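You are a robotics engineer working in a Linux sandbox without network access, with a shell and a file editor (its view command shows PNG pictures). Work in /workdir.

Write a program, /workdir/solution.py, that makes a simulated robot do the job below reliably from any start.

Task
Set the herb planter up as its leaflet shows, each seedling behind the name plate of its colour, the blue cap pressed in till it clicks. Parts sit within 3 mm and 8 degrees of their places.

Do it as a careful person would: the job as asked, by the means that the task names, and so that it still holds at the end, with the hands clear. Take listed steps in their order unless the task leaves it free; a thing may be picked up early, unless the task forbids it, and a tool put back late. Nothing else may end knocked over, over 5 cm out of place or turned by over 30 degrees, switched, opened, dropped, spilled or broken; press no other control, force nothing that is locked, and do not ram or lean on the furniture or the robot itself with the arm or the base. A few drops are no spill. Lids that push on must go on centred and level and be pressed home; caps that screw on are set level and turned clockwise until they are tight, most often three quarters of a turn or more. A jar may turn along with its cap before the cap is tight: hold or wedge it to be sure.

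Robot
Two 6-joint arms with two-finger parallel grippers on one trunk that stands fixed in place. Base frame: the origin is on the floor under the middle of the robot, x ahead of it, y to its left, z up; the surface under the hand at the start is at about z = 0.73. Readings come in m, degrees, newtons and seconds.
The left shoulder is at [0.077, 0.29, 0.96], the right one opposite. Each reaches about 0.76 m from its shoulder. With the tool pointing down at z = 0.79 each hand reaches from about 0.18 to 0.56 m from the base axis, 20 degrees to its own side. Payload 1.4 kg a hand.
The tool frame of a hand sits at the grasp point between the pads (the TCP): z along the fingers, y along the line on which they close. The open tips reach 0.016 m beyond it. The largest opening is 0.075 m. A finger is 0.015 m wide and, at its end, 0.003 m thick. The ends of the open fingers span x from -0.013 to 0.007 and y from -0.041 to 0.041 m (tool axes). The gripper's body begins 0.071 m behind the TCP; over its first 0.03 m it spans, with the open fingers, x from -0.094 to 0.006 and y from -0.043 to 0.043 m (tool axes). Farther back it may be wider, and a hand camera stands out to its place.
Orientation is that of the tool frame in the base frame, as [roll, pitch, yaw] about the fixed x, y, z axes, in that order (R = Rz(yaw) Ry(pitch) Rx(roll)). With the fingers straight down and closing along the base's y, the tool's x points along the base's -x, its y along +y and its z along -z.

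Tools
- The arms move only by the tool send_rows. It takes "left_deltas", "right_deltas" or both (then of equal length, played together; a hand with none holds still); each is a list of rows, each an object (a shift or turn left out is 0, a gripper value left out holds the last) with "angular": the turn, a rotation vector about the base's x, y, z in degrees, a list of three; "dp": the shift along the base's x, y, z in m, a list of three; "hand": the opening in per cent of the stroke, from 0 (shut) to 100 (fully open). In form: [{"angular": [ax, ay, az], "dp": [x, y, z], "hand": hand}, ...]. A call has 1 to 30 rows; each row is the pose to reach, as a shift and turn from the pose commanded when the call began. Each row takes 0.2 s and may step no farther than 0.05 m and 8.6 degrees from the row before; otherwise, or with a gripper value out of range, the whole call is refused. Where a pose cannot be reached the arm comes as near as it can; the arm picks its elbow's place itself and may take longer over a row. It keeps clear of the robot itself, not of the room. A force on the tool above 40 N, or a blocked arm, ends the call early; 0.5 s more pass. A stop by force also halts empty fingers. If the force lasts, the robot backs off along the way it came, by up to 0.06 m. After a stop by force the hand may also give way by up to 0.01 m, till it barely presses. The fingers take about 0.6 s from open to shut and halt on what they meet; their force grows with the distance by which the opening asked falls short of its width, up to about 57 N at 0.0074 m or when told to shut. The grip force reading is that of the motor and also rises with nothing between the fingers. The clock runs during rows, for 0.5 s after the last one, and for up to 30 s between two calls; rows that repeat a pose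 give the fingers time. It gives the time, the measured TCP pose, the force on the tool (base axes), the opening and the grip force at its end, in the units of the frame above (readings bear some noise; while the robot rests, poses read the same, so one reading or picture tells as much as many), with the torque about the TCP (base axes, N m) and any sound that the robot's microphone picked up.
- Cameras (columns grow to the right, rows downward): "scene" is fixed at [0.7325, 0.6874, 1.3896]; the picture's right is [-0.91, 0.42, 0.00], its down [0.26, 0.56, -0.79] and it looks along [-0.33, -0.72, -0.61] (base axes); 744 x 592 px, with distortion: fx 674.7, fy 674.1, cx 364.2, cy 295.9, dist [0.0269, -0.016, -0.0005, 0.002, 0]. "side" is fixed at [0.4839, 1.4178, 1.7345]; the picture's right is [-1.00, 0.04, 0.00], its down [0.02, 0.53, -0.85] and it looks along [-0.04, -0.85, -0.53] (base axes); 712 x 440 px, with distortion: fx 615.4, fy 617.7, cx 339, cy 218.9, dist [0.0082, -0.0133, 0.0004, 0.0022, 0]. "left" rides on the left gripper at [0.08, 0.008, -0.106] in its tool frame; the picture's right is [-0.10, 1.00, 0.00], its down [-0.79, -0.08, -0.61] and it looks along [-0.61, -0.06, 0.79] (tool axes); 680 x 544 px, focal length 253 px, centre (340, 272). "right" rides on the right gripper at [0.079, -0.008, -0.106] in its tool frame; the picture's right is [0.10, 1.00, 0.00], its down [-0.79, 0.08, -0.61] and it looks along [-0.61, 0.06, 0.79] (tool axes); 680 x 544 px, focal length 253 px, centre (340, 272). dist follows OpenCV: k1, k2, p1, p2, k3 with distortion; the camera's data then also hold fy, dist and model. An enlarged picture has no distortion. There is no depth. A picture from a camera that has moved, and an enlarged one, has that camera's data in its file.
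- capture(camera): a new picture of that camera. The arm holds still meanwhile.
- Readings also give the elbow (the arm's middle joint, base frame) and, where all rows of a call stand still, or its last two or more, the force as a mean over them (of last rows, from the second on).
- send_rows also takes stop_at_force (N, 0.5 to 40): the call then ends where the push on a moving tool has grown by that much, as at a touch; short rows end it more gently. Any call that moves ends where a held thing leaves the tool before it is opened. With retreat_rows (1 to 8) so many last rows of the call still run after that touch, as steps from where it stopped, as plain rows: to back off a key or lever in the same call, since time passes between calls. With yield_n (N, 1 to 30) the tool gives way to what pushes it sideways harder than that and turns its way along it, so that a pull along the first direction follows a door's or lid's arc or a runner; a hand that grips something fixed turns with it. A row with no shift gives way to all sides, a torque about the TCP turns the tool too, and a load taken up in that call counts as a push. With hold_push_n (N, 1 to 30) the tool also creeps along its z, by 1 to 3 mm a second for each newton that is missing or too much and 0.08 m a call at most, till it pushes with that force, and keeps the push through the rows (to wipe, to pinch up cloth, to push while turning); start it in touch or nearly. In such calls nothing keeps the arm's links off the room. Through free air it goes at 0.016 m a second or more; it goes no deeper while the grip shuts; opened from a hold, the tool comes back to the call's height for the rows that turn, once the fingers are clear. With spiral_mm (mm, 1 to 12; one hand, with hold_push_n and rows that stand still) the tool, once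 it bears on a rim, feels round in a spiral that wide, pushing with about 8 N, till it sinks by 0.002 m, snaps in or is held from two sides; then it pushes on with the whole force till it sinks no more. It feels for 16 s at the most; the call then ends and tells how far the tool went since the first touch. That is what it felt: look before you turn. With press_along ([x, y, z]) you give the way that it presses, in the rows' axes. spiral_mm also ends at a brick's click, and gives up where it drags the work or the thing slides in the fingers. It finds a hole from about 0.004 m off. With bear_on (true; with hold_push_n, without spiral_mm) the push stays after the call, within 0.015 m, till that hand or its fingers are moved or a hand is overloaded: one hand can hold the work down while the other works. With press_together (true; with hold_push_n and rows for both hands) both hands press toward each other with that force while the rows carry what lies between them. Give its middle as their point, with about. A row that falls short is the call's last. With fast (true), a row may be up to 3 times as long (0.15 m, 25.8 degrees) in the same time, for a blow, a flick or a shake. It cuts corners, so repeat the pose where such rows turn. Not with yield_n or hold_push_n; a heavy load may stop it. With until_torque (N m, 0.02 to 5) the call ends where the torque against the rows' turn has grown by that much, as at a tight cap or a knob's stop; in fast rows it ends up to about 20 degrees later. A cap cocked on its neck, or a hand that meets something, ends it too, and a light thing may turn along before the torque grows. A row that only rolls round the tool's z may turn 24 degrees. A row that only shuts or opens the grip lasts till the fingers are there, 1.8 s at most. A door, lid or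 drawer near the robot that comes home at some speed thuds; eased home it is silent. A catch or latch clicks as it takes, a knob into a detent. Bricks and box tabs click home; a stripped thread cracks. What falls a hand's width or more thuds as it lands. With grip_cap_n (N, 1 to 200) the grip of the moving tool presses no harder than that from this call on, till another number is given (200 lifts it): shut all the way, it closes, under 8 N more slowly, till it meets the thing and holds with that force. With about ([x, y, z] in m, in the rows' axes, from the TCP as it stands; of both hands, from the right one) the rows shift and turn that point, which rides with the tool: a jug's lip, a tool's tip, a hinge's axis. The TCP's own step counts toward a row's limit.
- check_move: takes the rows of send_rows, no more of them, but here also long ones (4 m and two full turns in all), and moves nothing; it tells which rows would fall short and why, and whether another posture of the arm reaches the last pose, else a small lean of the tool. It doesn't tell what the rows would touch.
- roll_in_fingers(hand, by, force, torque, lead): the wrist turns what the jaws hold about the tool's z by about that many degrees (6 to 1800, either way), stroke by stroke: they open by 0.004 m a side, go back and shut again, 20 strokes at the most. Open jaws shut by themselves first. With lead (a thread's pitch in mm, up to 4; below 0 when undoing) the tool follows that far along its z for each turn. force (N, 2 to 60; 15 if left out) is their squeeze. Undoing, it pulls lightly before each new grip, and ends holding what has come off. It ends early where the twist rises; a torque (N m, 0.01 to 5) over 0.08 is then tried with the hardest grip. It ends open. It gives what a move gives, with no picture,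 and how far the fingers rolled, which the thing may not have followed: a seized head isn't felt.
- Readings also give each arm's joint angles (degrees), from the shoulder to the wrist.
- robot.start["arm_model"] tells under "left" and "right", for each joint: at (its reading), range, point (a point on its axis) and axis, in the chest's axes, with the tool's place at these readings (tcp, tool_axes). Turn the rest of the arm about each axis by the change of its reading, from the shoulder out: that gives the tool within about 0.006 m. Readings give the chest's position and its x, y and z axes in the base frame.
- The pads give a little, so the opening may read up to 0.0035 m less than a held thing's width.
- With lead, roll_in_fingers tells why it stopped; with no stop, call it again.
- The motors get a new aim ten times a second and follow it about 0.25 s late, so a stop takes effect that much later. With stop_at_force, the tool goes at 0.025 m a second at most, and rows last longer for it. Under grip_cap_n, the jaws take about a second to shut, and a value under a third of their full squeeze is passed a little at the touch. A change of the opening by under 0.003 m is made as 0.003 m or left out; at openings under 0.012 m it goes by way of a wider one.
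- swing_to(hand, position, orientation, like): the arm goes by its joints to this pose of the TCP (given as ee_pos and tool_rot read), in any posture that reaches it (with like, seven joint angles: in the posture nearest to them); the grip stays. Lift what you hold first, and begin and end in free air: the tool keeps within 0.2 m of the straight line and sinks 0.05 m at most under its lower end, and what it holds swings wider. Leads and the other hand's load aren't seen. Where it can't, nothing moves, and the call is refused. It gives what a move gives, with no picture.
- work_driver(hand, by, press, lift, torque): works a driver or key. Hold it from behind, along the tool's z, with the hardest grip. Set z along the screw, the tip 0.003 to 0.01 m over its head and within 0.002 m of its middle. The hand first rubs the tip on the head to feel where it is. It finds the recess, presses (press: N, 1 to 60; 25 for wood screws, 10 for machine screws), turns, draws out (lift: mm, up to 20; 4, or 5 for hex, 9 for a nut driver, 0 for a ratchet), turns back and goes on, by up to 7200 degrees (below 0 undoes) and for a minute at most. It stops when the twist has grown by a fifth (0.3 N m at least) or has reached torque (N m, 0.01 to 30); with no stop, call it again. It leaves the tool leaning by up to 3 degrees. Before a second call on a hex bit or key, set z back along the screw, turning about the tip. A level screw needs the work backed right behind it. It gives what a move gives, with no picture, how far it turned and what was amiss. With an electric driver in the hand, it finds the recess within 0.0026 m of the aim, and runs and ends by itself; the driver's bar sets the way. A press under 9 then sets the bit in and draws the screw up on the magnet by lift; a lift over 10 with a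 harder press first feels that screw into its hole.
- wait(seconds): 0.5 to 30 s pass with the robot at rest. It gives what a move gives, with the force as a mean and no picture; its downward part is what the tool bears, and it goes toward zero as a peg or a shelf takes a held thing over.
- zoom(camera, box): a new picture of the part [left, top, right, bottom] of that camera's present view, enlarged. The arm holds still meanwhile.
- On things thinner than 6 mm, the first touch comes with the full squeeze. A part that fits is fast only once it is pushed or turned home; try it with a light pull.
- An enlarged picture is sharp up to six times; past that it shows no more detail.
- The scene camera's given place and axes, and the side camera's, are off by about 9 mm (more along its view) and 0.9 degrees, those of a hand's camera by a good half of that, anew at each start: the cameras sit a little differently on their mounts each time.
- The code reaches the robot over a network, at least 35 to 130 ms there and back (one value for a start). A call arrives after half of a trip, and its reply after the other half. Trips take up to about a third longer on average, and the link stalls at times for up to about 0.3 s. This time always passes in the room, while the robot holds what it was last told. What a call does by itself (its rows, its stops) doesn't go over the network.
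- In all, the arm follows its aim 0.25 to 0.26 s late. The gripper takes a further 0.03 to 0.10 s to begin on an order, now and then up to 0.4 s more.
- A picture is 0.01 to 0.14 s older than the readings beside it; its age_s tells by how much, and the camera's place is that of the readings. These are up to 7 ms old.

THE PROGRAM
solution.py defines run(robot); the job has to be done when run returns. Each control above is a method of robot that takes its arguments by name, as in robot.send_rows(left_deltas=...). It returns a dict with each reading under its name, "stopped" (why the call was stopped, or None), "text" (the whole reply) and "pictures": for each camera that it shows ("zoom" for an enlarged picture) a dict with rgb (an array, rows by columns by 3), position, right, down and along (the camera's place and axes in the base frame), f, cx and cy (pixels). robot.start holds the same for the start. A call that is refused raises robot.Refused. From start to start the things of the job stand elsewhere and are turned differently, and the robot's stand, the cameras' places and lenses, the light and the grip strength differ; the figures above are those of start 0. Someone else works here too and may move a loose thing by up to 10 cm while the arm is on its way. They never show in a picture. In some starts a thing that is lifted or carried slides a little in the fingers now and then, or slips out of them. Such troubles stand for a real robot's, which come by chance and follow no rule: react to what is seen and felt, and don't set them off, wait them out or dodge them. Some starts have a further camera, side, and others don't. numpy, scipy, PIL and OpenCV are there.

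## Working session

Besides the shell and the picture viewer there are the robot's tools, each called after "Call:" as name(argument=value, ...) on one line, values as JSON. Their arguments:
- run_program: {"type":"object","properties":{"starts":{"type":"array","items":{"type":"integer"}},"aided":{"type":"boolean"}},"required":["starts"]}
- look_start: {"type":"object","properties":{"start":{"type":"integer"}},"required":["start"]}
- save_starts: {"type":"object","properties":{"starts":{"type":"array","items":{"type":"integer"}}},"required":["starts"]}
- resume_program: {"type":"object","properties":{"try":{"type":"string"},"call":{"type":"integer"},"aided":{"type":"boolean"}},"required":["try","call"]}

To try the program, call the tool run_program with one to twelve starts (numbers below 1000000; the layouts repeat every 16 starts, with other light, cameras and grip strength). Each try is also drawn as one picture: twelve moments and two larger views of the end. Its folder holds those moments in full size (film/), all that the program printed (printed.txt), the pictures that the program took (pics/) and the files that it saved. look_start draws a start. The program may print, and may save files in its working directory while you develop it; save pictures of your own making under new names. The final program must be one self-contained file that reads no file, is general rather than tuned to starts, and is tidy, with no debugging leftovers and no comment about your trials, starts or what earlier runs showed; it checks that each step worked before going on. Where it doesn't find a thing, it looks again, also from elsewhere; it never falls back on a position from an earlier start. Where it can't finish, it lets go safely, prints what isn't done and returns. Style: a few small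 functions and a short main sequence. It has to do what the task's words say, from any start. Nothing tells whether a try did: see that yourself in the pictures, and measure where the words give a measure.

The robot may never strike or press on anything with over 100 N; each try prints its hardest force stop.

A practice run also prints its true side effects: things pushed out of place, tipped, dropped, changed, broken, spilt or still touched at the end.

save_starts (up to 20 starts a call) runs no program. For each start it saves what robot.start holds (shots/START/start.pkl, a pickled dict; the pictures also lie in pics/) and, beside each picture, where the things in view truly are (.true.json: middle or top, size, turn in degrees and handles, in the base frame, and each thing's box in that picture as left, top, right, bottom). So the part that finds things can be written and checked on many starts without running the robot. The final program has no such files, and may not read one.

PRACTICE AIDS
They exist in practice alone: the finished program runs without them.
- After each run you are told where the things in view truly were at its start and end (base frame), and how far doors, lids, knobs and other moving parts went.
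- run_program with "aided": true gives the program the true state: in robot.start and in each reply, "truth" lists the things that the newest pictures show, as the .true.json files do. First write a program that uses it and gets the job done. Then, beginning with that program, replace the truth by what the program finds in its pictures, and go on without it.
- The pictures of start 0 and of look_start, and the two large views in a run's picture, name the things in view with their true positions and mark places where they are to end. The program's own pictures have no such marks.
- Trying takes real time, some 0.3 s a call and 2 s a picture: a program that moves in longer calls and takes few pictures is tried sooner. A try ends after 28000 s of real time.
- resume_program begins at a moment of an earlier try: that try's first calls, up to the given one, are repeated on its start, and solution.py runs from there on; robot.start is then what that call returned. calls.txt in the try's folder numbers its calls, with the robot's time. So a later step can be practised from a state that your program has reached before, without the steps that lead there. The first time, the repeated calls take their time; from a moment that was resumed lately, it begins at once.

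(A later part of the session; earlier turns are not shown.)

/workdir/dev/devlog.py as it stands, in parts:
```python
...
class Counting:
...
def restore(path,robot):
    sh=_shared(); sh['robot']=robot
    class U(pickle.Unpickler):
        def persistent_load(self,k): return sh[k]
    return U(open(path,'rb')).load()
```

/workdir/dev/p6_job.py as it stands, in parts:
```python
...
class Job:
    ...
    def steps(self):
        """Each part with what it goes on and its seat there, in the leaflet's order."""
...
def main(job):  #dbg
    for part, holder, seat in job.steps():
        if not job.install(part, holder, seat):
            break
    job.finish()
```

```bash
cd /workdir/dev; cat p2_fit.py; cat p5_find.py
```

```text
from p1_shapes import *
from devlog import log  #dbg
# ---------------------------------------------------------------- fitting shapes to pictures


class Body:
    """A thing, hand or camera: a pose on the table or on a parent body, and how far a fit may shift it."""

    def __init__(self, T, shape=None, parent=None, slack=0, name="", colour=None):
        self.T, self.shape, self.parent, self.name, self.colour = T, shape, parent, name, colour
        self.slack = np.zeros(6) + slack

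    def chain(self):
        return [self] + (self.parent.chain() if self.parent else [])

    @property
    def world(self):
        return self.parent.world @ self.T if self.parent else self.T

    @property
    def held(self):
        return any(isinstance(b.shape, Hand) for b in self.chain())

    def attach(self, parent):
        self.T, self.parent = inv(parent.world) @ self.world if parent else self.world, parent


class View:
    """A picture without distortion, the camera that took it, and the bodies that may hide things in it."""

    def __init__(self, picture, camera=None, hiders=(), white=None):
        self.rgb, self.f = picture["rgb"], picture["f"]
        self.centre = np.array([picture["cx"], picture["cy"]]) - .5
        if "dist" in picture:
            K = np.array([[self.f, 0, self.centre[0]], [0, self.f, self.centre[1]], [0, 0, 1]])
            lens = K.copy()
            lens[1, 1] = picture["fy"]
            self.rgb = cv2.undistort(self.rgb, lens, np.array(picture["dist"]), None, K)
        self.size = np.array(self.rgb.shape[1::-1])
        self.soft = cv2.GaussianBlur(self.rgb.astype(np.float32), (0, 0), .8) + 25
        self.camera, self.hiders = camera or Body(camera_pose(picture)), list(hiders)
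        self.white, self.pyramid = table_colour(self.rgb) if white is None else white, []

    def maps(self, level):
        """Evidence for edges in eight directions and for each colour, halved in size `level` times."""
        if not self.pyramid:
            self.pyramid.append(np.array(edge_maps(np.log(self.soft)) + colour_maps(self.rgb / self.white)))
        while len(self.pyramid) <= level:
            self.pyramid.append(np.array([cv2.pyrDown(m) for m in self.pyramid[-1]]))
        self.pyramid[level][:, [0, -1]] = self.pyramid[level][:, :, [0, -1]] = 0
        return self.pyramid[level]

    def evidence(self, Q, kinds, level):
        """What the maps of these kinds hold where the camera sees the points Q."""
        maps, uv = self.maps(level), self.pixels(Q)
        u, v = np.moveaxis(np.clip(uv / 2 ** level + .5, 0, np.array(maps.shape[:0:-1]) - 1).astype(int), -1, 0)
        return np.minimum(maps[kinds, v, u] * np.where(kinds < 8, 1.4 ** level, 1), 1)

    def pixels(self, Q):
        return Q[..., :2] / np.maximum(Q[..., 2:], 1) * self.f + self.centre

    def project(self, P):
        return self.pixels(put(inv(self.camera.world), P))

    def inside(self, uv, border=4):
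        return (uv > border).all(-1) & (uv < self.size - 1 - border).all(-1)


HUES = {"purple": (268, 30, .17), "green": (135, 40, .15), "yellow": (50, 10, .33), "blue": (218, 16, .22),
        "red": (357, 16, .28), "wood": (31, 10, .2), "cream": (50, 30, .035)}
COLOURS = [*HUES, "black"]


def table_colour(rgb):
    pixels = rgb[::4, ::4].reshape(-1, 3)
    return np.median(pixels[pixels.min(1) >= np.percentile(pixels.min(1), 85)], 0).astype(np.float32)


def colour_maps(balanced):
    hue, sat, value = cv2.split(cv2.cvtColor(cv2.GaussianBlur(balanced, (0, 0), .8), cv2.COLOR_RGB2HSV))
    maps = [np.clip(3 - 2.5 * np.abs((hue - h + 180) % 360 - 180) / width, 0, 1) * np.clip(2.5 * sat / s - 2, 0, 1)
            for h, width, s in HUES.values()]
    maps[-1] *= np.clip((.24 - sat) * 15, 0, 1)
    return maps + [np.clip((.46 - value) * 8, 0, 1) * np.clip((.42 - sat) * 8, 0, 1)]


def edge_maps(log):
    gx, gy = cv2.Sobel(log, -1, 1, 0) / 8, cv2.Sobel(log, -1, 0, 1) / 8
    xx, xy, yy = (cv2.GaussianBlur(cv2.transform(m, np.ones((1, 3))), (0, 0), .7) for m in (gx * gx, gx * gy, gy * gy))
    strength, direction = np.sqrt(xx + yy), np.arctan2(2 * xy, xx - yy)
    crest = np.clip((strength - .008) * 40, 0, 1) * np.clip(3 * strength / (cv2.dilate(strength, np.ones((5, 5))) + 1e-6) - 1.5, 0, 1)
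    return [crest * np.clip(2.2 * np.cos(direction - k * np.pi / 4) - 1, 0, 1) for k in range(8)]


def camera_pose(picture):
    axes = np.array([picture["right"], picture["down"], picture["along"]]).T
    return pose(1000 * np.array(picture["position"]), Rotation.from_matrix(axes).as_matrix())


def hidden(P, eye, shape, margin):
    """Which points the shape hides from the eye, all in the shape's frame."""
    length = norm(eye - P)
    ray = (eye - P) / length[:, None] + 1e-9
    cuts = np.stack([(shape.lo - 2 - P) / ray, (shape.hi + 2 - P) / ray])
    t, end = np.maximum(cuts.min(0).max(1), 1.), np.minimum(cuts.max(0).min(1), length - 5)
    result, live = np.zeros(len(P), bool), np.flatnonzero(t < end)
    while len(live):
        steps = t[live, None] + np.arange(12) * 1.3
        d = shape.dist(P[live, None] + steps[..., None] * ray[live, None])
        result[live] = ((d < np.minimum(margin, .4 * steps - 1.5).clip(-.25)) & (steps < end[live, None])).any(1)
        t[live] = steps[:, -1] + np.maximum(1.3, .7 * d[:, -1])
        live = live[~result[live] & (t[live] < end[live])]
    return result


def in_sight(view, body, P, others):
    """Which of the body's points show in the view; without others, just which of them face the camera."""
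    eye, W = view.camera.world[:3, 3], put(body.world, P)
    if others is None:
        return ~hidden(P, put(inv(body.world), eye), body.shape, -.25)
    seen = view.inside(view.project(W)) & (put(inv(view.camera.world), W)[:, 2] > 20)
    for other in [body] + [b for b in [*view.hiders, *others] if b is not body]:
        back = inv(other.world)
        if seen.any():
            seen[seen] = ~hidden(put(back, W[seen]), put(back, eye), other.shape, -.25 if other is body else 1.2)
    return seen


def edge_samples(view, body):
    """The body's edge points in the camera frame, their pixels and the edges' normals in the picture."""
    T = inv(view.camera.world) @ body.world
    E = body.shape.edges(inv(T)[:3, 3])
    Q = put(T, E[:, :3])
    uv = view.pixels(Q)
    along = view.pixels(Q + E[:, 3:] @ T[:3, :3].T) - uv
    return E[:, :3], Q, uv, along[:, ::-1] * (1, -1) / (norm(along)[:, None] + 1e-9)


def find_edges(view, uv, normal, reach):
    """The offset of the likeliest edge along each normal, and how clear it is."""
    s = np.arange(-reach - 1, reach + 1.01, .5)
    profile = 0
    for k in (-2.4, -1.2, 0, 1.2, 2.4):
        at = (uv[:, None] + s[:, None] * normal[:, None] + k * normal[:, None, ::-1] * (1, -1)).astype(np.float32)
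        profile += cv2.remap(view.soft, at[..., 0], at[..., 1], cv2.INTER_CUBIC, borderMode=cv2.BORDER_REPLICATE)
    g, s = norm((profile[:, 2:] - profile[:, :-2]) / profile.mean(1, keepdims=True)), s[2:-2]
    a, b, c = g[:, :-2], g[:, 1:-1], g[:, 2:]
    merit = ((b >= a) & (b > c)) * np.sqrt(np.minimum(b, .25)) * np.exp(-(s / reach) ** 2)
    best = np.arange(len(uv)), merit.argmax(1)
    a, b, c = a[best], b[best], c[best]
    offset = s[best[1]] + .25 * np.clip((a - c) / np.minimum(a - 2 * b + c, -1e-9), -1, 1)
    return offset, np.clip((b - .015) / .05, 0, 1) * (merit[best] > 0)


def pixel_slopes(view, body, Q, normal, free):
    """How each edge sample moves along its normal as the free bodies shift and turn."""
    pull = view.f / Q[:, 2:] * np.c_[normal, -(normal * Q[:, :2]).sum(1) / Q[:, 2]]
    J = np.zeros((len(Q), len(free), 6))
    for k, b in enumerate(free):
        sign = (b in body.chain()) - (b in view.camera.chain())
        if sign:
            T = inv(b.world) @ view.camera.world
            local = pull @ T[:3, :3].T
            J[:, k] = sign * np.c_[local, np.radians(np.cross(put(T, Q), local))]
    return J.reshape(len(Q), -1)


@contextmanager
def keeping(pairs, *kept):
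    """Of the bodies that these (view, body) pairs hang on, all but the kept ones go back to where they were."""
    poses = {b: b.T for view, body in pairs for b in view.camera.chain() + body.chain() if b not in kept}
    yield
    for b, T in poses.items():
        b.T = T


def fit(pairs, others=(), reaches=(8, 5, 3, 2, 2), kept=None, anchors=None):
    """Shift every body that has slack until the edges of the (view, body) pairs lie on those of the pictures.

    If some are named as kept, the rest go back to where they were. Slack counts from a body's anchor, if it has one.
    """
    free = list({id(b): b for v, body in pairs for b in v.camera.chain() + body.chain() if b.slack.any()}.values())
    origin, stiffness = [(anchors or {}).get(b, b.T) for b in free], np.maximum(np.ravel([b.slack for b in free]), 1e-4) ** -2.
    seen = {}
    for round_, reach in enumerate(reaches):
        rows = {}
        for k, (view, body) in enumerate(pairs):
            P, Q, uv, normal = edge_samples(view, body)
            if round_ in (0, len(reaches) - 2):
                seen[k] = in_sight(view, body, P, others)
            if seen[k].any():
                Q, uv, normal = Q[seen[k]], uv[seen[k]], normal[seen[k]]
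                rows[k] = (pixel_slopes(view, body, Q, normal, free), *find_edges(view, uv, normal, reach))
        if not rows or not free:
            break
        J, offset, clear = (np.concatenate(column) for column in zip(*rows.values()))
        x, dx = np.ravel([untwist(inv(T) @ b.T) for T, b in zip(origin, free)]), np.zeros(J.shape[1])
        for sharpness in (2, 2.4, 2.8, 3.2, 3.6):
            w = clear / (1 + ((offset - J @ dx) * sharpness / reach) ** 2) ** 2 / max(1, reach / 3) ** 2
            dx = np.linalg.solve(J.T @ (J * w[:, None]) + np.diag(stiffness), J.T @ (w * offset) - stiffness * x)
        for b, step in zip(free, dx.reshape(-1, 6)):
            b.T = b.T @ twist(step)
    for b, T in zip(free, origin):
        b.T = b.T if kept is None or b in kept else T


def agreement(views, body, others):
    """How well the body's edges lie on those of the pictures: about 1 if it is there, under 0.4 if not, NaN unseen."""
    hits = []
    for view in views:
        P, Q, uv, normal = edge_samples(view, body)
        seen = in_sight(view, body, P, others)
        if seen.any():
            near = np.clip(.45 * view.f / Q[seen, 2], 1.2, 2.6)
            offset, clear = find_edges(view, uv[seen], normal[seen], 2 + int(near.mean() > 1.6))
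            hits += list((np.abs(offset) < near) * clear)
    return sum(hits) / (len(hits) + 2) / (.6 if body.shape is TROUGH else .9) if len(hits) > 7 else np.nan


def certainty(views, body, others):
    """How surely the thing is there, going by its edges and its colour in the two views that show it best."""
    scores = []
    for view in views:
        P = body.shape.painted[in_sight(view, body, body.shape.painted, others)]
        if len(P) > max(3, len(body.shape.painted) / 12):
            paint = view.evidence(put(inv(view.camera.world) @ body.world, P), 8 + COLOURS.index(body.colour), 0)
            scores.append(agreement([view], body, others) * min(1, .25 + 1.3 * paint.mean() ** .5))
    scores = sorted(score for score in scores if score >= 0)
    return np.mean(scores[-2:]) - .1 * (len(scores) < min(2, len(views))) if scores else np.nan


def marks(view, body, others, most):
    """Points of the body that show, in the camera frame, with the kind of evidence that each should meet."""
    P, Q, _, normal = edge_samples(view, body)
    kinds = np.round(np.arctan2(normal[:, 1], normal[:, 0]) * 8 / np.pi).astype(int) % 8
    found = [(Q, kinds, in_sight(view, body, P, others))]
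    if body.colour:
        P = body.shape.painted
        found.append((put(inv(view.camera.world) @ body.world, P), np.full(len(P), 8 + COLOURS.index(body.colour)),
                      in_sight(view, body, P, others)))
    picks = [np.flatnonzero(seen) for _, _, seen in found]
    picks = [k[np.linspace(0, len(k) - 1, min(len(k), n)).astype(int)] for k, n in zip(picks, (most, most // 2))]
    return (np.concatenate([column[i][k] for column, k in zip(found, picks)]) for i in (0, 1))


def twists(X):
    T = np.tile(np.eye(4), (len(X), 1, 1))
    T[:, :3, :3], T[:, :3, 3] = Rotation.from_rotvec(X[:, 3:], degrees=True).as_matrix(), X[:, :3]
    return T


def shifted(view, mover, Q, changes):
    """The camera-frame points Q after each of these changes to the mover."""
    A = inv(view.camera.world) @ mover.world
    T = (A @ (np.linalg.inv(changes) if mover in view.camera.chain() else changes) @ inv(A)).astype(np.float32)
    return Q.astype(np.float32) @ T[:, :3, :3].transpose(0, 2, 1) + T[:, None, :3, 3]


def search(pairs, mover, others=()):
    """Shift one body, well beyond its slack, to where the pairs agree best with their pictures, coarse to fine."""
    found = [(view, *marks(view, body, others, 400 // len(pairs) + 20)) for view, body in pairs]
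    found = [entry for entry in found if len(entry[1])]
    if not found:
        return
    probes = twists(np.vstack([np.zeros(6), np.diag(mover.slack) / 10]))
    moves = np.hstack([view.pixels(shifted(view, mover, Q, probes)).reshape(7, -1) for view, Q, _ in found])
    metric = 100 * (moves[1:] - moves[0]) @ (moves[1:] - moves[0]).T / moves.shape[1]
    top = int(np.clip(np.log2(np.sqrt(np.trace(metric))) - .5, 1, 4))
    random = np.random.default_rng(0)
    X = random.normal(size=(2000, 6)) * random.uniform(.3, 1.8, (2000, 1)) * (mover.slack > 0)
    for level in [*np.repeat(range(top, 0, -1), 2), 0, 0]:
        changes = twists(X * mover.slack)
        score = np.hstack([view.evidence(shifted(view, mover, Q, changes), kinds, level) for view, Q, kinds in found])
        X = X[np.argsort(.002 * (X ** 2).sum(1) - score.mean(1))[:30]]
        steps = random.multivariate_normal(np.zeros(6), np.linalg.inv(metric * 3 / 4 ** level + 2 * np.eye(6)), 600)
        X = np.vstack([X, np.tile(X, (20, 1)) + steps * (mover.slack > 0)])
    mover.T = mover.T @ twist(X[0] * mover.slack)


def best_of(tries):
    return max(tries, key=lambda entry: entry[0])[1]


def showing(views, body, others):
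    """The body's mean agreement in the three views that show it best; 0 where none shows it."""
    scores = sorted(score for score in (agreement([view], body, others) for view in views) if score >= 0)
    return np.mean(scores[-3:] or 0)


def refind(views, body, mover, slack, others):
    """Search for a better pose of the body by shifting the mover, and keep it if it is clearly better."""
    pairs, kept, tries = [(view, body) for view in views], mover.slack, []
    for wide in (False, True):
        mover.slack = slack if wide else kept
        if wide:
            search(pairs, mover, others)
        fit(pairs, others, (4, 3, 2), [mover])
        tries.append((np.nan_to_num(agreement(views, body, others)) - .08 * wide, mover.T))
    log("refind", body.name, tries[0][0], tries[1][0] + .08, untwist(inv(tries[0][1]) @ tries[1][1]))  #dbg
    mover.T, mover.slack = best_of(tries), kept
from p4_arm import *
# ---------------------------------------------------------------- finding things on the table

HERBS = {"basil": "purple", "chives": "green", "thyme": "yellow"}
KIT = [("trough", TROUGH, "cream"), ("lid", LID, "wood"), ("rack", RACK, "wood"), ("cap", CAP, "blue"),
       ("dipstick", STICK, "red"), ("dipstick block", STAND, "wood"),
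       *[(f"cup {k}", CUP, "black") for k in (1, 2, 3)],
       *[(f"{herb} seedling", POT, colour) for herb, colour in HERBS.items()],
       *[(f"{herb} plate", PLATE, colour) for herb, colour in HERBS.items()]]
MIDDLE = np.array([470, 0, 750.])


def table_slack(shape, shift=2):
    return shift * np.array([1, 1, 0, 0, 0, 0 if isinstance(shape, Lathe) else 70 / norm(shape.hi[:2] + 40)])


def places(body, kit, known):
    """Where such a thing can stand: rough poses, each with the shifts to try from it and their step."""
    rack, stick = kit["rack"], kit["dipstick"]
    if body.shape is PLATE:
        return [(raised(rack.world, 6), grid(range(-90, 91, 4), [0], [0]) @ rack.world[:3, :3].T, 4)] * (rack in known)
    if body.shape is STAND:
        return [(pose((*stick.world[:2, 3], TABLE), turn(0, 0, spin)), np.zeros((1, 3)), 4)
                for spin in range(0, 90, 10)] * (stick in known)
    spins, step = {TROUGH: (360, 9), LID: (360, 9), RACK: (180, 9)}.get(body.shape, (1, 4.5))
    shifts = grid(*[np.arange(-90, 90, step)] * 2, [0])
    return [(pose((x, y, TABLE + 6 * (body.shape is STICK)), turn(0, 0, spin)), shifts, step)
            for x, y, spin in grid(range(220, 761, 180), range(-360, 361, 180), range(0, spins, 8))]


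def scan(views, body, places, known):
    """The likeliest poses of the thing, from a coarse look at every place."""
    found = []
    for body.T, shifts, step in places:
        scores = []
        for view in views:
            back = inv(view.camera.world)
            Q, kinds = marks(view, body, None, 60)
            level = int(np.clip(np.log2(step * view.f / norm(put(back, body.T[:3, 3]))) - .5, 0, 4))
            evidence = view.evidence((Q + (shifts @ back[:3, :3].T)[:, None]).astype(np.float32), kinds, level)
            scores.append(np.sqrt(evidence[:, kinds < 8].mean(1) * (evidence[:, kinds >= 8].mean(1) + .02)))
        score = np.mean(scores, 0)
        found += [(score[k], pose(shifts[k]) @ body.T) for k in np.argsort(-score)[:3000 // len(places)]]
    picked = []
    for _, T in sorted(found, key=lambda entry: -entry[0]):
        if len(picked) < 8 and all(norm(T[:3, 3] - U[:3, 3]) > 25 or T[:3, 0] @ U[:3, 0] < .9 for U in picked):
            picked += [] if taken(Body(T, body.shape), known) else [T]
    return picked


def rate(views, body, others):
    """The thing's certainty when each camera may give a little."""
    pairs = [(view, body) for view in views]
    with keeping(pairs):
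        fit(pairs, others, (3, 2))
        return certainty(views, body, others)


def taken(body, known):
    """Whether the middle of the thing lies within a known one."""
    middle = put(body.world, (body.shape.lo + body.shape.hi) / 2)
    return any(box_dist(put(inv(b.world), middle), b.shape.lo, b.shape.hi) < 4 for b in known if b.shape is not STICK)


def find(views, body, kit, known):
    """Look for a thing all over the table, and add it to the known ones if it is there."""
    best, body.parent = (.7, None), None
    tried = []  #dbg
    for body.T in scan(views, body, places(body, kit, known), known):
        body.slack = table_slack(body.shape, 6)
        search([(view, body) for view in views], body, known)
        sure = rate(views, body, known)
        tried.append(f"{sure:.2f}@{body.T[0, 3]:.0f},{body.T[1, 3]:.0f}")  #dbg
        if sure > best[0] and not taken(body, known):
            best = sure, body.T
        if best[0] > .9:
            break
    log("find", body.name, len(views), best[0], *tried)  #dbg
    if best[1] is not None:
        body.T, body.slack = best[1], table_slack(body.shape)
        known.append(body)


def adjust(views, known, anchors, shift=None):
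    """Fit the cameras and all known things together. With a shift, things may move that far on the table."""
    slacks = {body: body.slack for body in known}
    for body in known:
        body.slack = table_slack(body.shape, shift) if shift else body.slack
    fit([(view, b) for view in views for b in known if not b.held], known, (4, 3, 3, 2, 2), anchors=anchors)
    for body, slack in slacks.items():
        body.slack = slack


def take_stock(sights, kit, known):
    """Bring the known things up to date from one new view of each eye."""
    first, anchors, views = not known, {eye.mover: eye.mover.T for eye, _ in sights}, []
    for eye, view in sights:
        if not known or eye.doubt <= 2 or eye.register(view, 1 + first):
            views.append(view)
            adjust(views, known, anchors, 40 * first)
        for body in kit.values():
            if first and len(known) < 7 and body not in known:
                find(views, body, kit, known)
                adjust(views, known, anchors, 40)
    for body in [b for b in kit.values() if not b.held]:
        if body in known and not any(b.name and b not in known for b in body.chain()):
            if certainty(views, body, known) < .7:
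                refind(views, body, body, 2 * body.slack, known)
            if not certainty(views, body, known) < .6:
                continue
        if body in known:
            log("lost", body.name, certainty(views, body, known))  #dbg
            known.remove(body)
        find(views, body, kit, known)
    adjust(views, known, anchors, 10 * first)
    for eye, view in sights:
        if view in views and known:
            eye.trust()
    snap(eye, views)  #dbg
```

```bash
cd /workdir; cat dev/devlog.py; cat tmp/build.py; cat tmp/t_plan4.py tmp/world.py tmp/plates.py tmp/picof.py tmp/sub.py
```

```text
import sys,numpy as np,cv2,time
np.set_printoptions(suppress=True,precision=1,linewidth=200)
_N=[0]; _F=[None]; T0=time.time()
def fmt(v): return f'{v:.2f}' if isinstance(v,(float,np.floating)) else str(v)
def log(*a,quiet=False):
    if quiet: return
    if _F[0] is None: _F[0]=open('log.txt','w')
    print(f'[{_N[0]} {time.time()-T0:.0f}s]',*map(fmt,a),file=_F[0],flush=True)
def brief(r):
    keep=[l for l in r['text'].split('\n') if not any(k in l for k in ('_ee_pos','_tool_rot','joint angles','_elbow','chest','_torque','clock','finger_gap','grasp_force','wrist_force','mean force','joints allow','stops so far'))]
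    return ' | '.join(keep)[:300]
def odd(r,options):
    if 'hold_push_n' not in options and (r['stopped'] or brief(r)): log('  !',r['stopped'],brief(r),[k for k in r if 'sound' in k])
def snap(arm,views):
    import dbg
    _N[0]+=1
    cv2.imwrite(f'o{_N[0]:03d}.jpg',montage([dbg.draw(v,arm.things,others=arm.things) for v in views]))
def montage(ims):
    ims=[cv2.copyMakeBorder(i[:544,:700],0,max(0,544-i.shape[0]),0,max(0,700-i.shape[1]),0) for i in ims]
    if len(ims)>4: ims=ims[1:]
    if len(ims)==3: ims.append(ims[0]*0)
    return np.hstack(ims) if len(ims)<3 else np.vstack([np.hstack(ims[:2]),np.hstack(ims[2:4])])
import pickle
class Counting:
    def __init__(self,robot,n=0): self._r,self.n,self.start,self.Refused=robot,n,robot.start,robot.Refused
    def __getattr__(self,k):
        f=getattr(self._r,k)
        def g(**kw):
            self.n+=1; return f(**kw)
        return g
def _shared():
    import p1_shapes as p
    return {k:getattr(p,k) for k in 'TROUGH LID RACK PLATE STAND CUP POT CAP STICK'.split()}
def checkpoint(job,name):
    r=job.arms[0].robot; sh={id(v):k for k,v in _shared().items()}; sh[id(r)]='robot'
    if getattr(checkpoint,'n',None)==r.n: return
    checkpoint.n=r.n
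    class P(pickle.Pickler):
        def persistent_id(self,o): return sh.get(id(o))
    for e in job.eyes: e.goal=None; e.wide.pyramid=[]; e.wide.soft=None; e.wide.rgb=None
    with open(f'cp{r.n}.pkl','wb') as f: P(f).dump(job)
    log('--- call',r.n,name)
def restore(path,robot):
    sh=_shared(); sh['robot']=robot
    class U(pickle.Unpickler):
        def persistent_load(self,k): return sh[k]
    return U(open(path,'rb')).load()
import re,sys
out=[]
for f in 'p1_shapes p2_fit p3_reach p4_arm p5_find p6_job'.split():
    L=[l for l in open(f'/workdir/dev/{f}.py').read().split('\n') if not l.rstrip().endswith('#dbg') and not re.match(r'from p\d_',l)]
    out.append('\n'.join(L).strip('\n'))
head=open('/workdir/dev/head.txt').read()
open(sys.argv[1] if len(sys.argv)>1 else '/workdir/solution.py','w').write(head+'\n\n\n'.join(out)+'\n')
from world import *
import os; os.chdir('/workdir/tmp/a')
for s in map(int,sys.argv[1:]):
    job=world(s); out=[]; t0=time.time()
    for part,holder,seat in job.steps():
        txt=''
        for _ in range(4):
            if part not in job.things: txt='?'; break
            goal=facing(holder.world@seat,part,part.world); rests=job.rests(part); m=next_move(part,goal,[T for T,_ in rests],job.arms,job.bodies())
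            if not m: txt+='NONE'; part.T=goal; break
            a,g,G,stop,Ge=m; st=np.array([a.stance(part.world@G),a.stance(stop@Ge)]); others=[b for b in job.bodies() if b is not part]
            room=min(clearances(puts(T[None],Hand(g.opening).bulk),others).min() for T in (part.world@G,stop@Ge))
            txt+=f'{a.name[0]}{leeway(st)[0].min():.0f}'+(f'(p{st[0,3]:.0f},c{g.cost:.0f})' if st[0,3]<125 else '')+(f'[{room:.0f}]' if room<12 else ''); part.T=stop@Ge@inv(G)
            if stop is goal: break
        out.append(txt)
    print(s,' '.join(out),f'{time.time()-t0:.0f}s',flush=True)
import sys; sys.path[:0]=['/workdir/dev','/workdir/tmp']
from lab import *
from truth import start,truth
class R: pass
def world(s):
    r=R(); r.start=start(s); Arm.calibrate=lambda self:None; job=Job(r); B=truth_things(s)
    if not any(b.shape is TROUGH for b in B):
        ref=truth_things(11); j0=[t for t in truth(11) if 'plum' in t['name']][0]; j1=[t for t in truth(s) if 'plum' in t['name']][0]
        B.append(Body(pose(1000*(np.array(j1['centre'])-j0['centre']))@[b for b in ref if b.shape is TROUGH][0].T,TROUGH,name='trough',colour='cream'))
    for b in job.kit.values():
        c=[x for x in B if x.shape is b.shape and x.colour==b.colour]
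        if c: B.remove(c[0]); b.T=c[0].T; job.things.append(b)
    job.walls.append(job.leaflet())
    for a,sg in zip(job.arms,(1,-1)): a.hand.T=pose((335,sg*320,1030),turn(0,0,-45*sg)@turn(0,144,0))
    return job
import sys,re,glob
for f in sorted(glob.glob(f'/workdir/runs/{sys.argv[1]}_*/log.txt')):
    out=[];on=False;last=None
    for l in open(f):
        l=re.sub(r'^\[\d+ \d+s\] ','',l.strip())
        if re.match(r'\w+ plate (left|right)',l): on=True; out.append('\n  '+l.split()[0][:2]+l.split()[2][0]+':')
        elif l.startswith('lid '): on=False
        if not on: continue
        v=lambda: [float(x) for x in re.search(r'\[([^\]]*)\]',l).group(1).split()]
        if l.startswith('hover'): last=v()
        elif l.startswith('press') or l.startswith('slid'):
            if last: out.append(f' H({last[0]:.1f},{last[1]:.1f})'); last=None
            x=v(); out.append(f' {x[0]:.0f}/{x[1]:.1f}/z{x[2]:.0f}')
        elif l.startswith('TROUBLE'): out.append(' T')
    print(f.split('/')[-2],''.join(out))
import glob,sys,cv2,numpy as np
def picof(run,call):
    L=[l.split() for l in open(f'/workdir/runs/{run}/calls.txt')]
    P=[p for p in sorted(glob.glob(f'/workdir/runs/{run}/pics/*.png')) if not p.split('/')[-1].startswith('000')]
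    C=[int(l[0]) for l in L if l[3] in ('zoom','capture')]
    return P[min(k for k,c in enumerate(C) if c>=call)]
def capture_before(run,call):
    L=[l.split() for l in open(f'/workdir/runs/{run}/calls.txt')]
    return max(int(l[0]) for l in L if l[3]=='capture' and int(l[0])<=call)
if __name__=='__main__':
    ims=[]
    for a in sys.argv[2:]:
        run,call=a.split(':'); p=picof(run,int(call)); print(p); im=cv2.imread(p)[:544,:680]; ims.append(cv2.copyMakeBorder((255*(im/255.)**.7).astype(np.uint8),0,544-im.shape[0],0,680-im.shape[1],0))
    cv2.imwrite(sys.argv[1],np.hstack(ims))
def sub(f,*pairs):
    f='/workdir/dev/'+f; s=open(f).read()
    for a,b in pairs:
        assert a in s,(f,a)
        s=s.replace(a,b)
    open(f,'w').write(s)
def cut(f,a,b,new):
    f='/workdir/dev/'+f; s=open(f).read(); i=s.index(a); j=s.index(b,i+1) if b else len(s)
    open(f,'w').write(s[:i]+new+s[j:])
```

```bash
cd /workdir/dev; cat > exp.py <<'EOF'
import p6_job,devlog,os,re,traceback
def run(robot):
    try:
        if os.path.exists('/workdir/dev/limit.txt'):
            keep=eval(open('/workdir/dev/limit.txt').read()); steps=p6_job.Job.steps
            p6_job.Job.steps=lambda self:[s for k,s in enumerate(steps(self)) if k in keep]
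        if os.path.exists('/workdir/dev/resume.txt'):
            path=open('/workdir/dev/resume.txt').read().strip(); r=devlog.Counting(robot,int(re.findall(r'cp(\d+)',path)[0]))
            p6_job.main(devlog.restore(path,r))
        else: p6_job.run(devlog.Counting(robot))
    except Exception:
        devlog.log(traceback.format_exc()); raise
EOF
echo "range(3)" > limit.txt; python3 -c "import p6_job; print('ok')"
```

```text
ok
```

Call:
run_program(starts=[113,115,121,126,129,131])

```text
start 113: the program ran to its end; ended at 220 s after 211 calls; force stops 0; side effects: none; picture: runs/026_start113/film.png
truly, at the start (base frame, m): planter lid middle [0.686, 0.042, 0.738], turned 134.0 degrees; growing cup middle [0.226, 0.096, 0.752], turned -73.0 degrees; basil seedling middle [0.63, -0.11, 0.772], turned -76.0 degrees; basil name plate middle [0.4, -0.103, 0.754], turned -57.0 degrees; growing cup middle [0.303, 0.157, 0.752], turned -87.0 degrees; chives seedling middle [0.722, -0.089, 0.772], turned -65.0 degrees; chives name plate middle [0.319, 0.024, 0.754], turned -57.0 degrees; growing cup middle [0.461, 0.215, 0.752], turned -85.0 degrees; thyme seedling middle [0.57, -0.162, 0.772], turned -67.0 degrees; thyme name plate middle [0.36, -0.039, 0.754], turned -57.0 degrees; dipstick middle [0.497, -0.14, 0.77], turned -22.0 degrees; filler cap middle [0.512, -0.232, 0.74], turned -10.0 degrees; label rack middle [0.36, -0.039, 0.738], turned -57.0 degrees; dipstick block middle [0.497, -0.14, 0.744], turned -22.0 degrees; lemon jar middle [0.212, 0.29, 0.753], turned -45.0 degrees; fig jar middle [0.272, 0.35, 0.753], turned -27.0 degrees
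truly, at the end (base frame, m): planter lid middle [0.686, 0.042, 0.738], turned 134.0 degrees; growing cup middle [0.226, 0.096, 0.752], turned -73.0 degrees; basil seedling middle [0.63, -0.11, 0.772], turned -76.0 degrees; basil name plate middle [0.392, 0.041, 0.756], turned -44.0 degrees; growing cup middle [0.303, 0.157, 0.752], turned -87.0 degrees; chives seedling middle [0.722, -0.089, 0.772], turned -65.0 degrees; chives name plate middle [0.437, -0.004, 0.756], turned -45.0 degrees; growing cup middle [0.461, 0.215, 0.752], turned -85.0 degrees; thyme seedling middle [0.57, -0.162, 0.772], turned -67.0 degrees; thyme name plate middle [0.483, -0.05, 0.756], turned -45.0 degrees; dipstick middle [0.497, -0.14, 0.77], turned -22.0 degrees; filler cap middle [0.512, -0.232, 0.74], turned -10.0 degrees; address label middle [0.332, 0.46, 0.805], turned -45.0 degrees; fig jar middle [0.272, 0.35, 0.753], turned -27.0 degrees; lemon jar middle [0.212, 0.29, 0.753], turned -45.0 degrees; label feeder middle [0.351, 0.478, 0.767], turned -45.0 degrees
The planter is set up.

start 115: the program ran to its end; ended at 190 s after 170 calls; force stops 0; side effects: none; picture: runs/026_start115/film.png
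truly, at the start (base frame, m): planter lid middle [0.583, 0.15, 0.738], turned -46.0 degrees; growing cup middle [0.295, 0.153, 0.752], turned -88.0 degrees; basil seedling middle [0.712, -0.113, 0.772], turned -75.0 degrees; basil name plate middle [0.467, -0.102, 0.754], turned -45.0 degrees; growing cup middle [0.413, 0.315, 0.752], turned -113.0 degrees; chives seedling middle [0.753, -0.066, 0.772], turned -87.0 degrees; chives name plate middle [0.361, 0.003, 0.754], turned -45.0 degrees; growing cup middle [0.739, 0.132, 0.752], turned 137.0 degrees; thyme seedling middle [0.609, -0.131, 0.772], turned -30.0 degrees; thyme name plate middle [0.414, -0.05, 0.754], turned -45.0 degrees; dipstick middle [0.521, -0.165, 0.77], turned -30.0 degrees; filler cap middle [0.52, -0.082, 0.74], turned -34.0 degrees; plum jar middle [0.187, 0.265, 0.753], turned -63.0 degrees; label rack middle [0.414, -0.05, 0.738], turned -45.0 degrees; lemon jar middle [0.247, 0.325, 0.753], turned -45.0 degrees; planter trough middle [0.52, 0.04, 0.761], turned -45.0 degrees
truly, at the end (base frame, m): planter lid middle [0.583, 0.15, 0.738], turned -46.0 degrees; growing cup middle [0.295, 0.153, 0.752], turned -88.0 degrees; basil seedling middle [0.712, -0.113, 0.772], turned -75.0 degrees; basil name plate middle [0.428, 0.076, 0.756], turned -44.0 degrees; growing cup middle [0.413, 0.315, 0.752], turned -113.0 degrees; chives seedling middle [0.753, -0.066, 0.772], turned -87.0 degrees; chives name plate middle [0.472, 0.031, 0.756], turned -44.0 degrees; growing cup middle [0.739, 0.132, 0.752], turned 137.0 degrees; thyme seedling middle [0.609, -0.131, 0.772], turned -30.0 degrees; thyme name plate middle [0.518, -0.015, 0.756], turned -44.0 degrees; dipstick middle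 [0.521, -0.165, 0.77], turned -30.0 degrees; filler cap middle [0.52, -0.082, 0.74], turned -34.0 degrees; address label middle [0.368, 0.495, 0.805], turned -45.0 degrees; fig jar middle [0.308, 0.385, 0.753], turned -27.0 degrees; lemon jar middle [0.247, 0.325, 0.753], turned -45.0 degrees; lime jar middle [0.247, 0.445, 0.753], turned -36.0 degrees
The planter is set up.

start 121: the program ran to its end; ended at 184 s after 175 calls; force stops 0; side effects: none; picture: runs/026_start121/film.png
truly, at the start (base frame, m): planter lid middle [0.41, 0.261, 0.738], turned 147.0 degrees; growing cup middle [0.194, 0.147, 0.752], turned 62.0 degrees; basil seedling middle [0.618, 0.026, 0.772], turned -58.0 degrees; basil name plate middle [0.341, -0.053, 0.754], turned -57.0 degrees; growing cup middle [0.299, 0.171, 0.752], turned 60.0 degrees; chives seedling middle [0.636, -0.061, 0.772], turned 16.0 degrees; chives name plate middle [0.259, 0.072, 0.754], turned -57.0 degrees; growing cup middle [0.576, 0.119, 0.752], turned 78.0 degrees; thyme seedling middle [0.584, -0.152, 0.772], turned -33.0 degrees; thyme name plate middle [0.3, 0.01, 0.754], turned -57.0 degrees; dipstick middle [0.437, -0.14, 0.77], turned -71.0 degrees; filler cap middle [0.5, -0.203, 0.74], turned -25.0 degrees; fig jar middle [0.237, 0.385, 0.753], turned -27.0 degrees; lemon jar middle [0.177, 0.325, 0.753], turned -45.0 degrees; address label middle [0.297, 0.495, 0.805], turned -45.0 degrees; plum jar middle [0.117, 0.265, 0.753], turned -63.0 degrees
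truly, at the end (base frame, m): planter lid middle [0.41, 0.261, 0.738], turned 147.0 degrees; growing cup middle [0.194, 0.147, 0.752], turned 62.0 degrees; basil seedling middle [0.618, 0.026, 0.772], turned -58.0 degrees; basil name plate middle [0.356, 0.076, 0.756], turned -44.0 degrees; growing cup middle [0.299, 0.171, 0.752], turned 60.0 degrees; chives seedling middle [0.636, -0.061, 0.772], turned 16.0 degrees; chives name plate middle [0.402, 0.031, 0.756], turned -45.0 degrees; growing cup middle [0.576, 0.119, 0.752], turned 78.0 degrees; thyme seedling middle [0.584, -0.152, 0.772], turned -33.0 degrees; thyme name plate middle [0.447, -0.014, 0.756], turned -44.0 degrees; dipstick middle [0.437, -0.14, 0.77], turned -71.0 degrees; filler cap middle [0.5, -0.203, 0.74], turned -25.0 degrees; address label middle [0.297, 0.495, 0.805], turned -45.0 degrees; fig jar middle [0.237, 0.385, 0.753], turned -27.0 degrees; lemon jar middle [0.177, 0.325, 0.753], turned -45.0 degrees; label feeder middle [0.315, 0.513, 0.767], turned -45.0 degrees
The planter is set up.

start 126: the program ran to its end; ended at 198 s after 181 calls; force stops 0; side effects: none; picture: runs/026_start126/film.png
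truly, at the start (base frame, m): planter lid middle [0.63, 0.162, 0.738], turned 161.0 degrees; growing cup middle [0.321, 0.142, 0.752], turned -22.0 degrees; basil seedling middle [0.677, -0.07, 0.772], turned 136.0 degrees; basil name plate middle [0.431, -0.077, 0.754], turned -40.0 degrees; growing cup middle [0.398, 0.315, 0.752], turned 107.0 degrees; chives seedling middle [0.723, -0.026, 0.772], turned 45.0 degrees; chives name plate middle [0.317, 0.02, 0.754], turned -40.0 degrees; growing cup middle [0.268, 0.22, 0.752], turned -89.0 degrees; thyme seedling middle [0.618, -0.116, 0.772], turned -16.0 degrees; thyme name plate middle [0.374, -0.029, 0.754], turned -40.0 degrees; dipstick middle [0.522, -0.172, 0.77], turned -50.0 degrees; filler cap middle [0.58, -0.226, 0.74], turned -65.0 degrees; plum jar middle [0.187, 0.265, 0.753], turned -63.0 degrees; label rack middle [0.374, -0.029, 0.738], turned -40.0 degrees; lemon jar middle [0.247, 0.325, 0.753], turned -45.0 degrees; fig jar middle [0.308, 0.385, 0.753], turned -27.0 degrees
truly, at the end (base frame, m): planter lid middle [0.63, 0.162, 0.738], turned 161.0 degrees; growing cup middle [0.321, 0.142, 0.752], turned -22.0 degrees; basil seedling middle [0.677, -0.07, 0.772], turned 136.0 degrees; basil name plate middle [0.427, 0.076, 0.756], turned -44.0 degrees; growing cup middle [0.398, 0.315, 0.752], turned 107.0 degrees; chives seedling middle [0.723, -0.026, 0.772], turned 45.0 degrees; chives name plate middle [0.472, 0.031, 0.756], turned -45.0 degrees; growing cup middle [0.268, 0.22, 0.752], turned -89.0 degrees; thyme seedling middle [0.618, -0.116, 0.772], turned -16.0 degrees; thyme name plate middle [0.518, -0.014, 0.756], turned -44.0 degrees; dipstick middle [0.522, -0.172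, 0.77], turned -50.0 degrees; filler cap middle [0.58, -0.226, 0.74], turned -65.0 degrees; address label middle [0.368, 0.495, 0.805], turned -45.0 degrees; fig jar middle [0.308, 0.385, 0.753], turned -27.0 degrees; lemon jar middle [0.247, 0.325, 0.753], turned -45.0 degrees; lime jar middle [0.247, 0.445, 0.753], turned -36.0 degrees
The planter is set up.

start 129: the program ran to its end; ended at 359 s after 345 calls; force stops 0; side effects: none; picture: runs/026_start129/film.png
truly, at the start (base frame, m): planter lid middle [0.686, 0.042, 0.738], turned 134.0 degrees; growing cup middle [0.226, 0.096, 0.752], turned -73.0 degrees; basil seedling middle [0.63, -0.11, 0.772], turned -76.0 degrees; basil name plate middle [0.4, -0.103, 0.754], turned -57.0 degrees; growing cup middle [0.303, 0.157, 0.752], turned -87.0 degrees; chives seedling middle [0.722, -0.089, 0.772], turned -65.0 degrees; chives name plate middle [0.319, 0.024, 0.754], turned -57.0 degrees; growing cup middle [0.461, 0.215, 0.752], turned -85.0 degrees; thyme seedling middle [0.57, -0.162, 0.772], turned -67.0 degrees; thyme name plate middle [0.36, -0.039, 0.754], turned -57.0 degrees; dipstick middle [0.497, -0.14, 0.77], turned -22.0 degrees; filler cap middle [0.512, -0.232, 0.74], turned -10.0 degrees; label rack middle [0.36, -0.039, 0.738], turned -57.0 degrees; dipstick block middle [0.497, -0.14, 0.744], turned -22.0 degrees; lemon jar middle [0.212, 0.29, 0.753], turned -45.0 degrees; fig jar middle [0.272, 0.35, 0.753], turned -27.0 degrees
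truly, at the end (base frame, m): planter lid middle [0.686, 0.042, 0.738], turned 134.0 degrees; growing cup middle [0.226, 0.096, 0.752], turned -73.0 degrees; basil seedling middle [0.63, -0.11, 0.772], turned -76.0 degrees; basil name plate middle [0.392, 0.041, 0.756], turned -44.0 degrees; growing cup middle [0.303, 0.157, 0.752], turned -87.0 degrees; chives seedling middle [0.722, -0.089, 0.772], turned -65.0 degrees; chives name plate middle [0.437, -0.004, 0.756], turned -44.0 degrees; growing cup middle [0.461, 0.215, 0.752], turned -85.0 degrees; thyme seedling middle [0.57, -0.162, 0.772], turned -67.0 degrees; thyme name plate middle [0.482, -0.05, 0.756], turned -44.0 degrees; dipstick middle [0.497, -0.14, 0.77], turned -22.0 degrees; filler cap middle [0.512, -0.232, 0.74], turned -10.0 degrees; address label middle [0.332, 0.46, 0.805], turned -45.0 degrees; fig jar middle [0.272, 0.35, 0.753], turned -27.0 degrees; lemon jar middle [0.212, 0.29, 0.753], turned -45.0 degrees; label feeder middle [0.351, 0.478, 0.767], turned -45.0 degrees
Looking again, as the thyme plate does not go in.
Looking again, as the thyme plate does not go in.
The planter is set up.

start 131: the program ran to its end; ended at 239 s after 234 calls; force stops 0; side effects: none; picture: runs/026_start131/film.png
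truly, at the start (base frame, m): planter lid middle [0.583, 0.15, 0.738], turned -46.0 degrees; growing cup middle [0.295, 0.153, 0.752], turned -88.0 degrees; basil seedling middle [0.712, -0.113, 0.772], turned -75.0 degrees; basil name plate middle [0.467, -0.103, 0.754], turned -45.0 degrees; growing cup middle [0.413, 0.315, 0.752], turned -113.0 degrees; chives seedling middle [0.753, -0.066, 0.772], turned -87.0 degrees; chives name plate middle [0.361, 0.003, 0.754], turned -45.0 degrees; growing cup middle [0.739, 0.132, 0.752], turned 137.0 degrees; thyme seedling middle [0.609, -0.131, 0.772], turned -30.0 degrees; thyme name plate middle [0.414, -0.05, 0.754], turned -45.0 degrees; dipstick middle [0.521, -0.165, 0.77], turned -30.0 degrees; filler cap middle [0.52, -0.082, 0.74], turned -34.0 degrees; dipstick block middle [0.521, -0.165, 0.744], turned -30.0 degrees; label rack middle [0.414, -0.05, 0.738], turned -45.0 degrees; plum jar middle [0.187, 0.265, 0.753], turned -63.0 degrees; planter trough middle [0.52, 0.04, 0.761], turned -45.0 degrees
truly, at the end (base frame, m): planter lid middle [0.583, 0.15, 0.738], turned -46.0 degrees; growing cup middle [0.295, 0.153, 0.752], turned -88.0 degrees; basil seedling middle [0.712, -0.113, 0.772], turned -75.0 degrees; basil name plate middle [0.427, 0.076, 0.756], turned -44.0 degrees; growing cup middle [0.413, 0.315, 0.752], turned -113.0 degrees; chives seedling middle [0.753, -0.066, 0.772], turned -87.0 degrees; chives name plate middle [0.472, 0.031, 0.756], turned -45.0 degrees; growing cup middle [0.739, 0.132, 0.752], turned 137.0 degrees; thyme seedling middle [0.609, -0.131, 0.772], turned -30.0 degrees; thyme name plate middle [0.518, -0.014, 0.756], turned -44.0 degrees; dipstick middle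 [0.521, -0.165, 0.77], turned -30.0 degrees; filler cap middle [0.52, -0.082, 0.74], turned -34.0 degrees; address label middle [0.368, 0.495, 0.805], turned -45.0 degrees; fig jar middle [0.308, 0.385, 0.753], turned -27.0 degrees; lemon jar middle [0.247, 0.325, 0.753], turned -45.0 degrees; lime jar middle [0.247, 0.445, 0.753], turned -36.0 degrees
The planter is set up.
```

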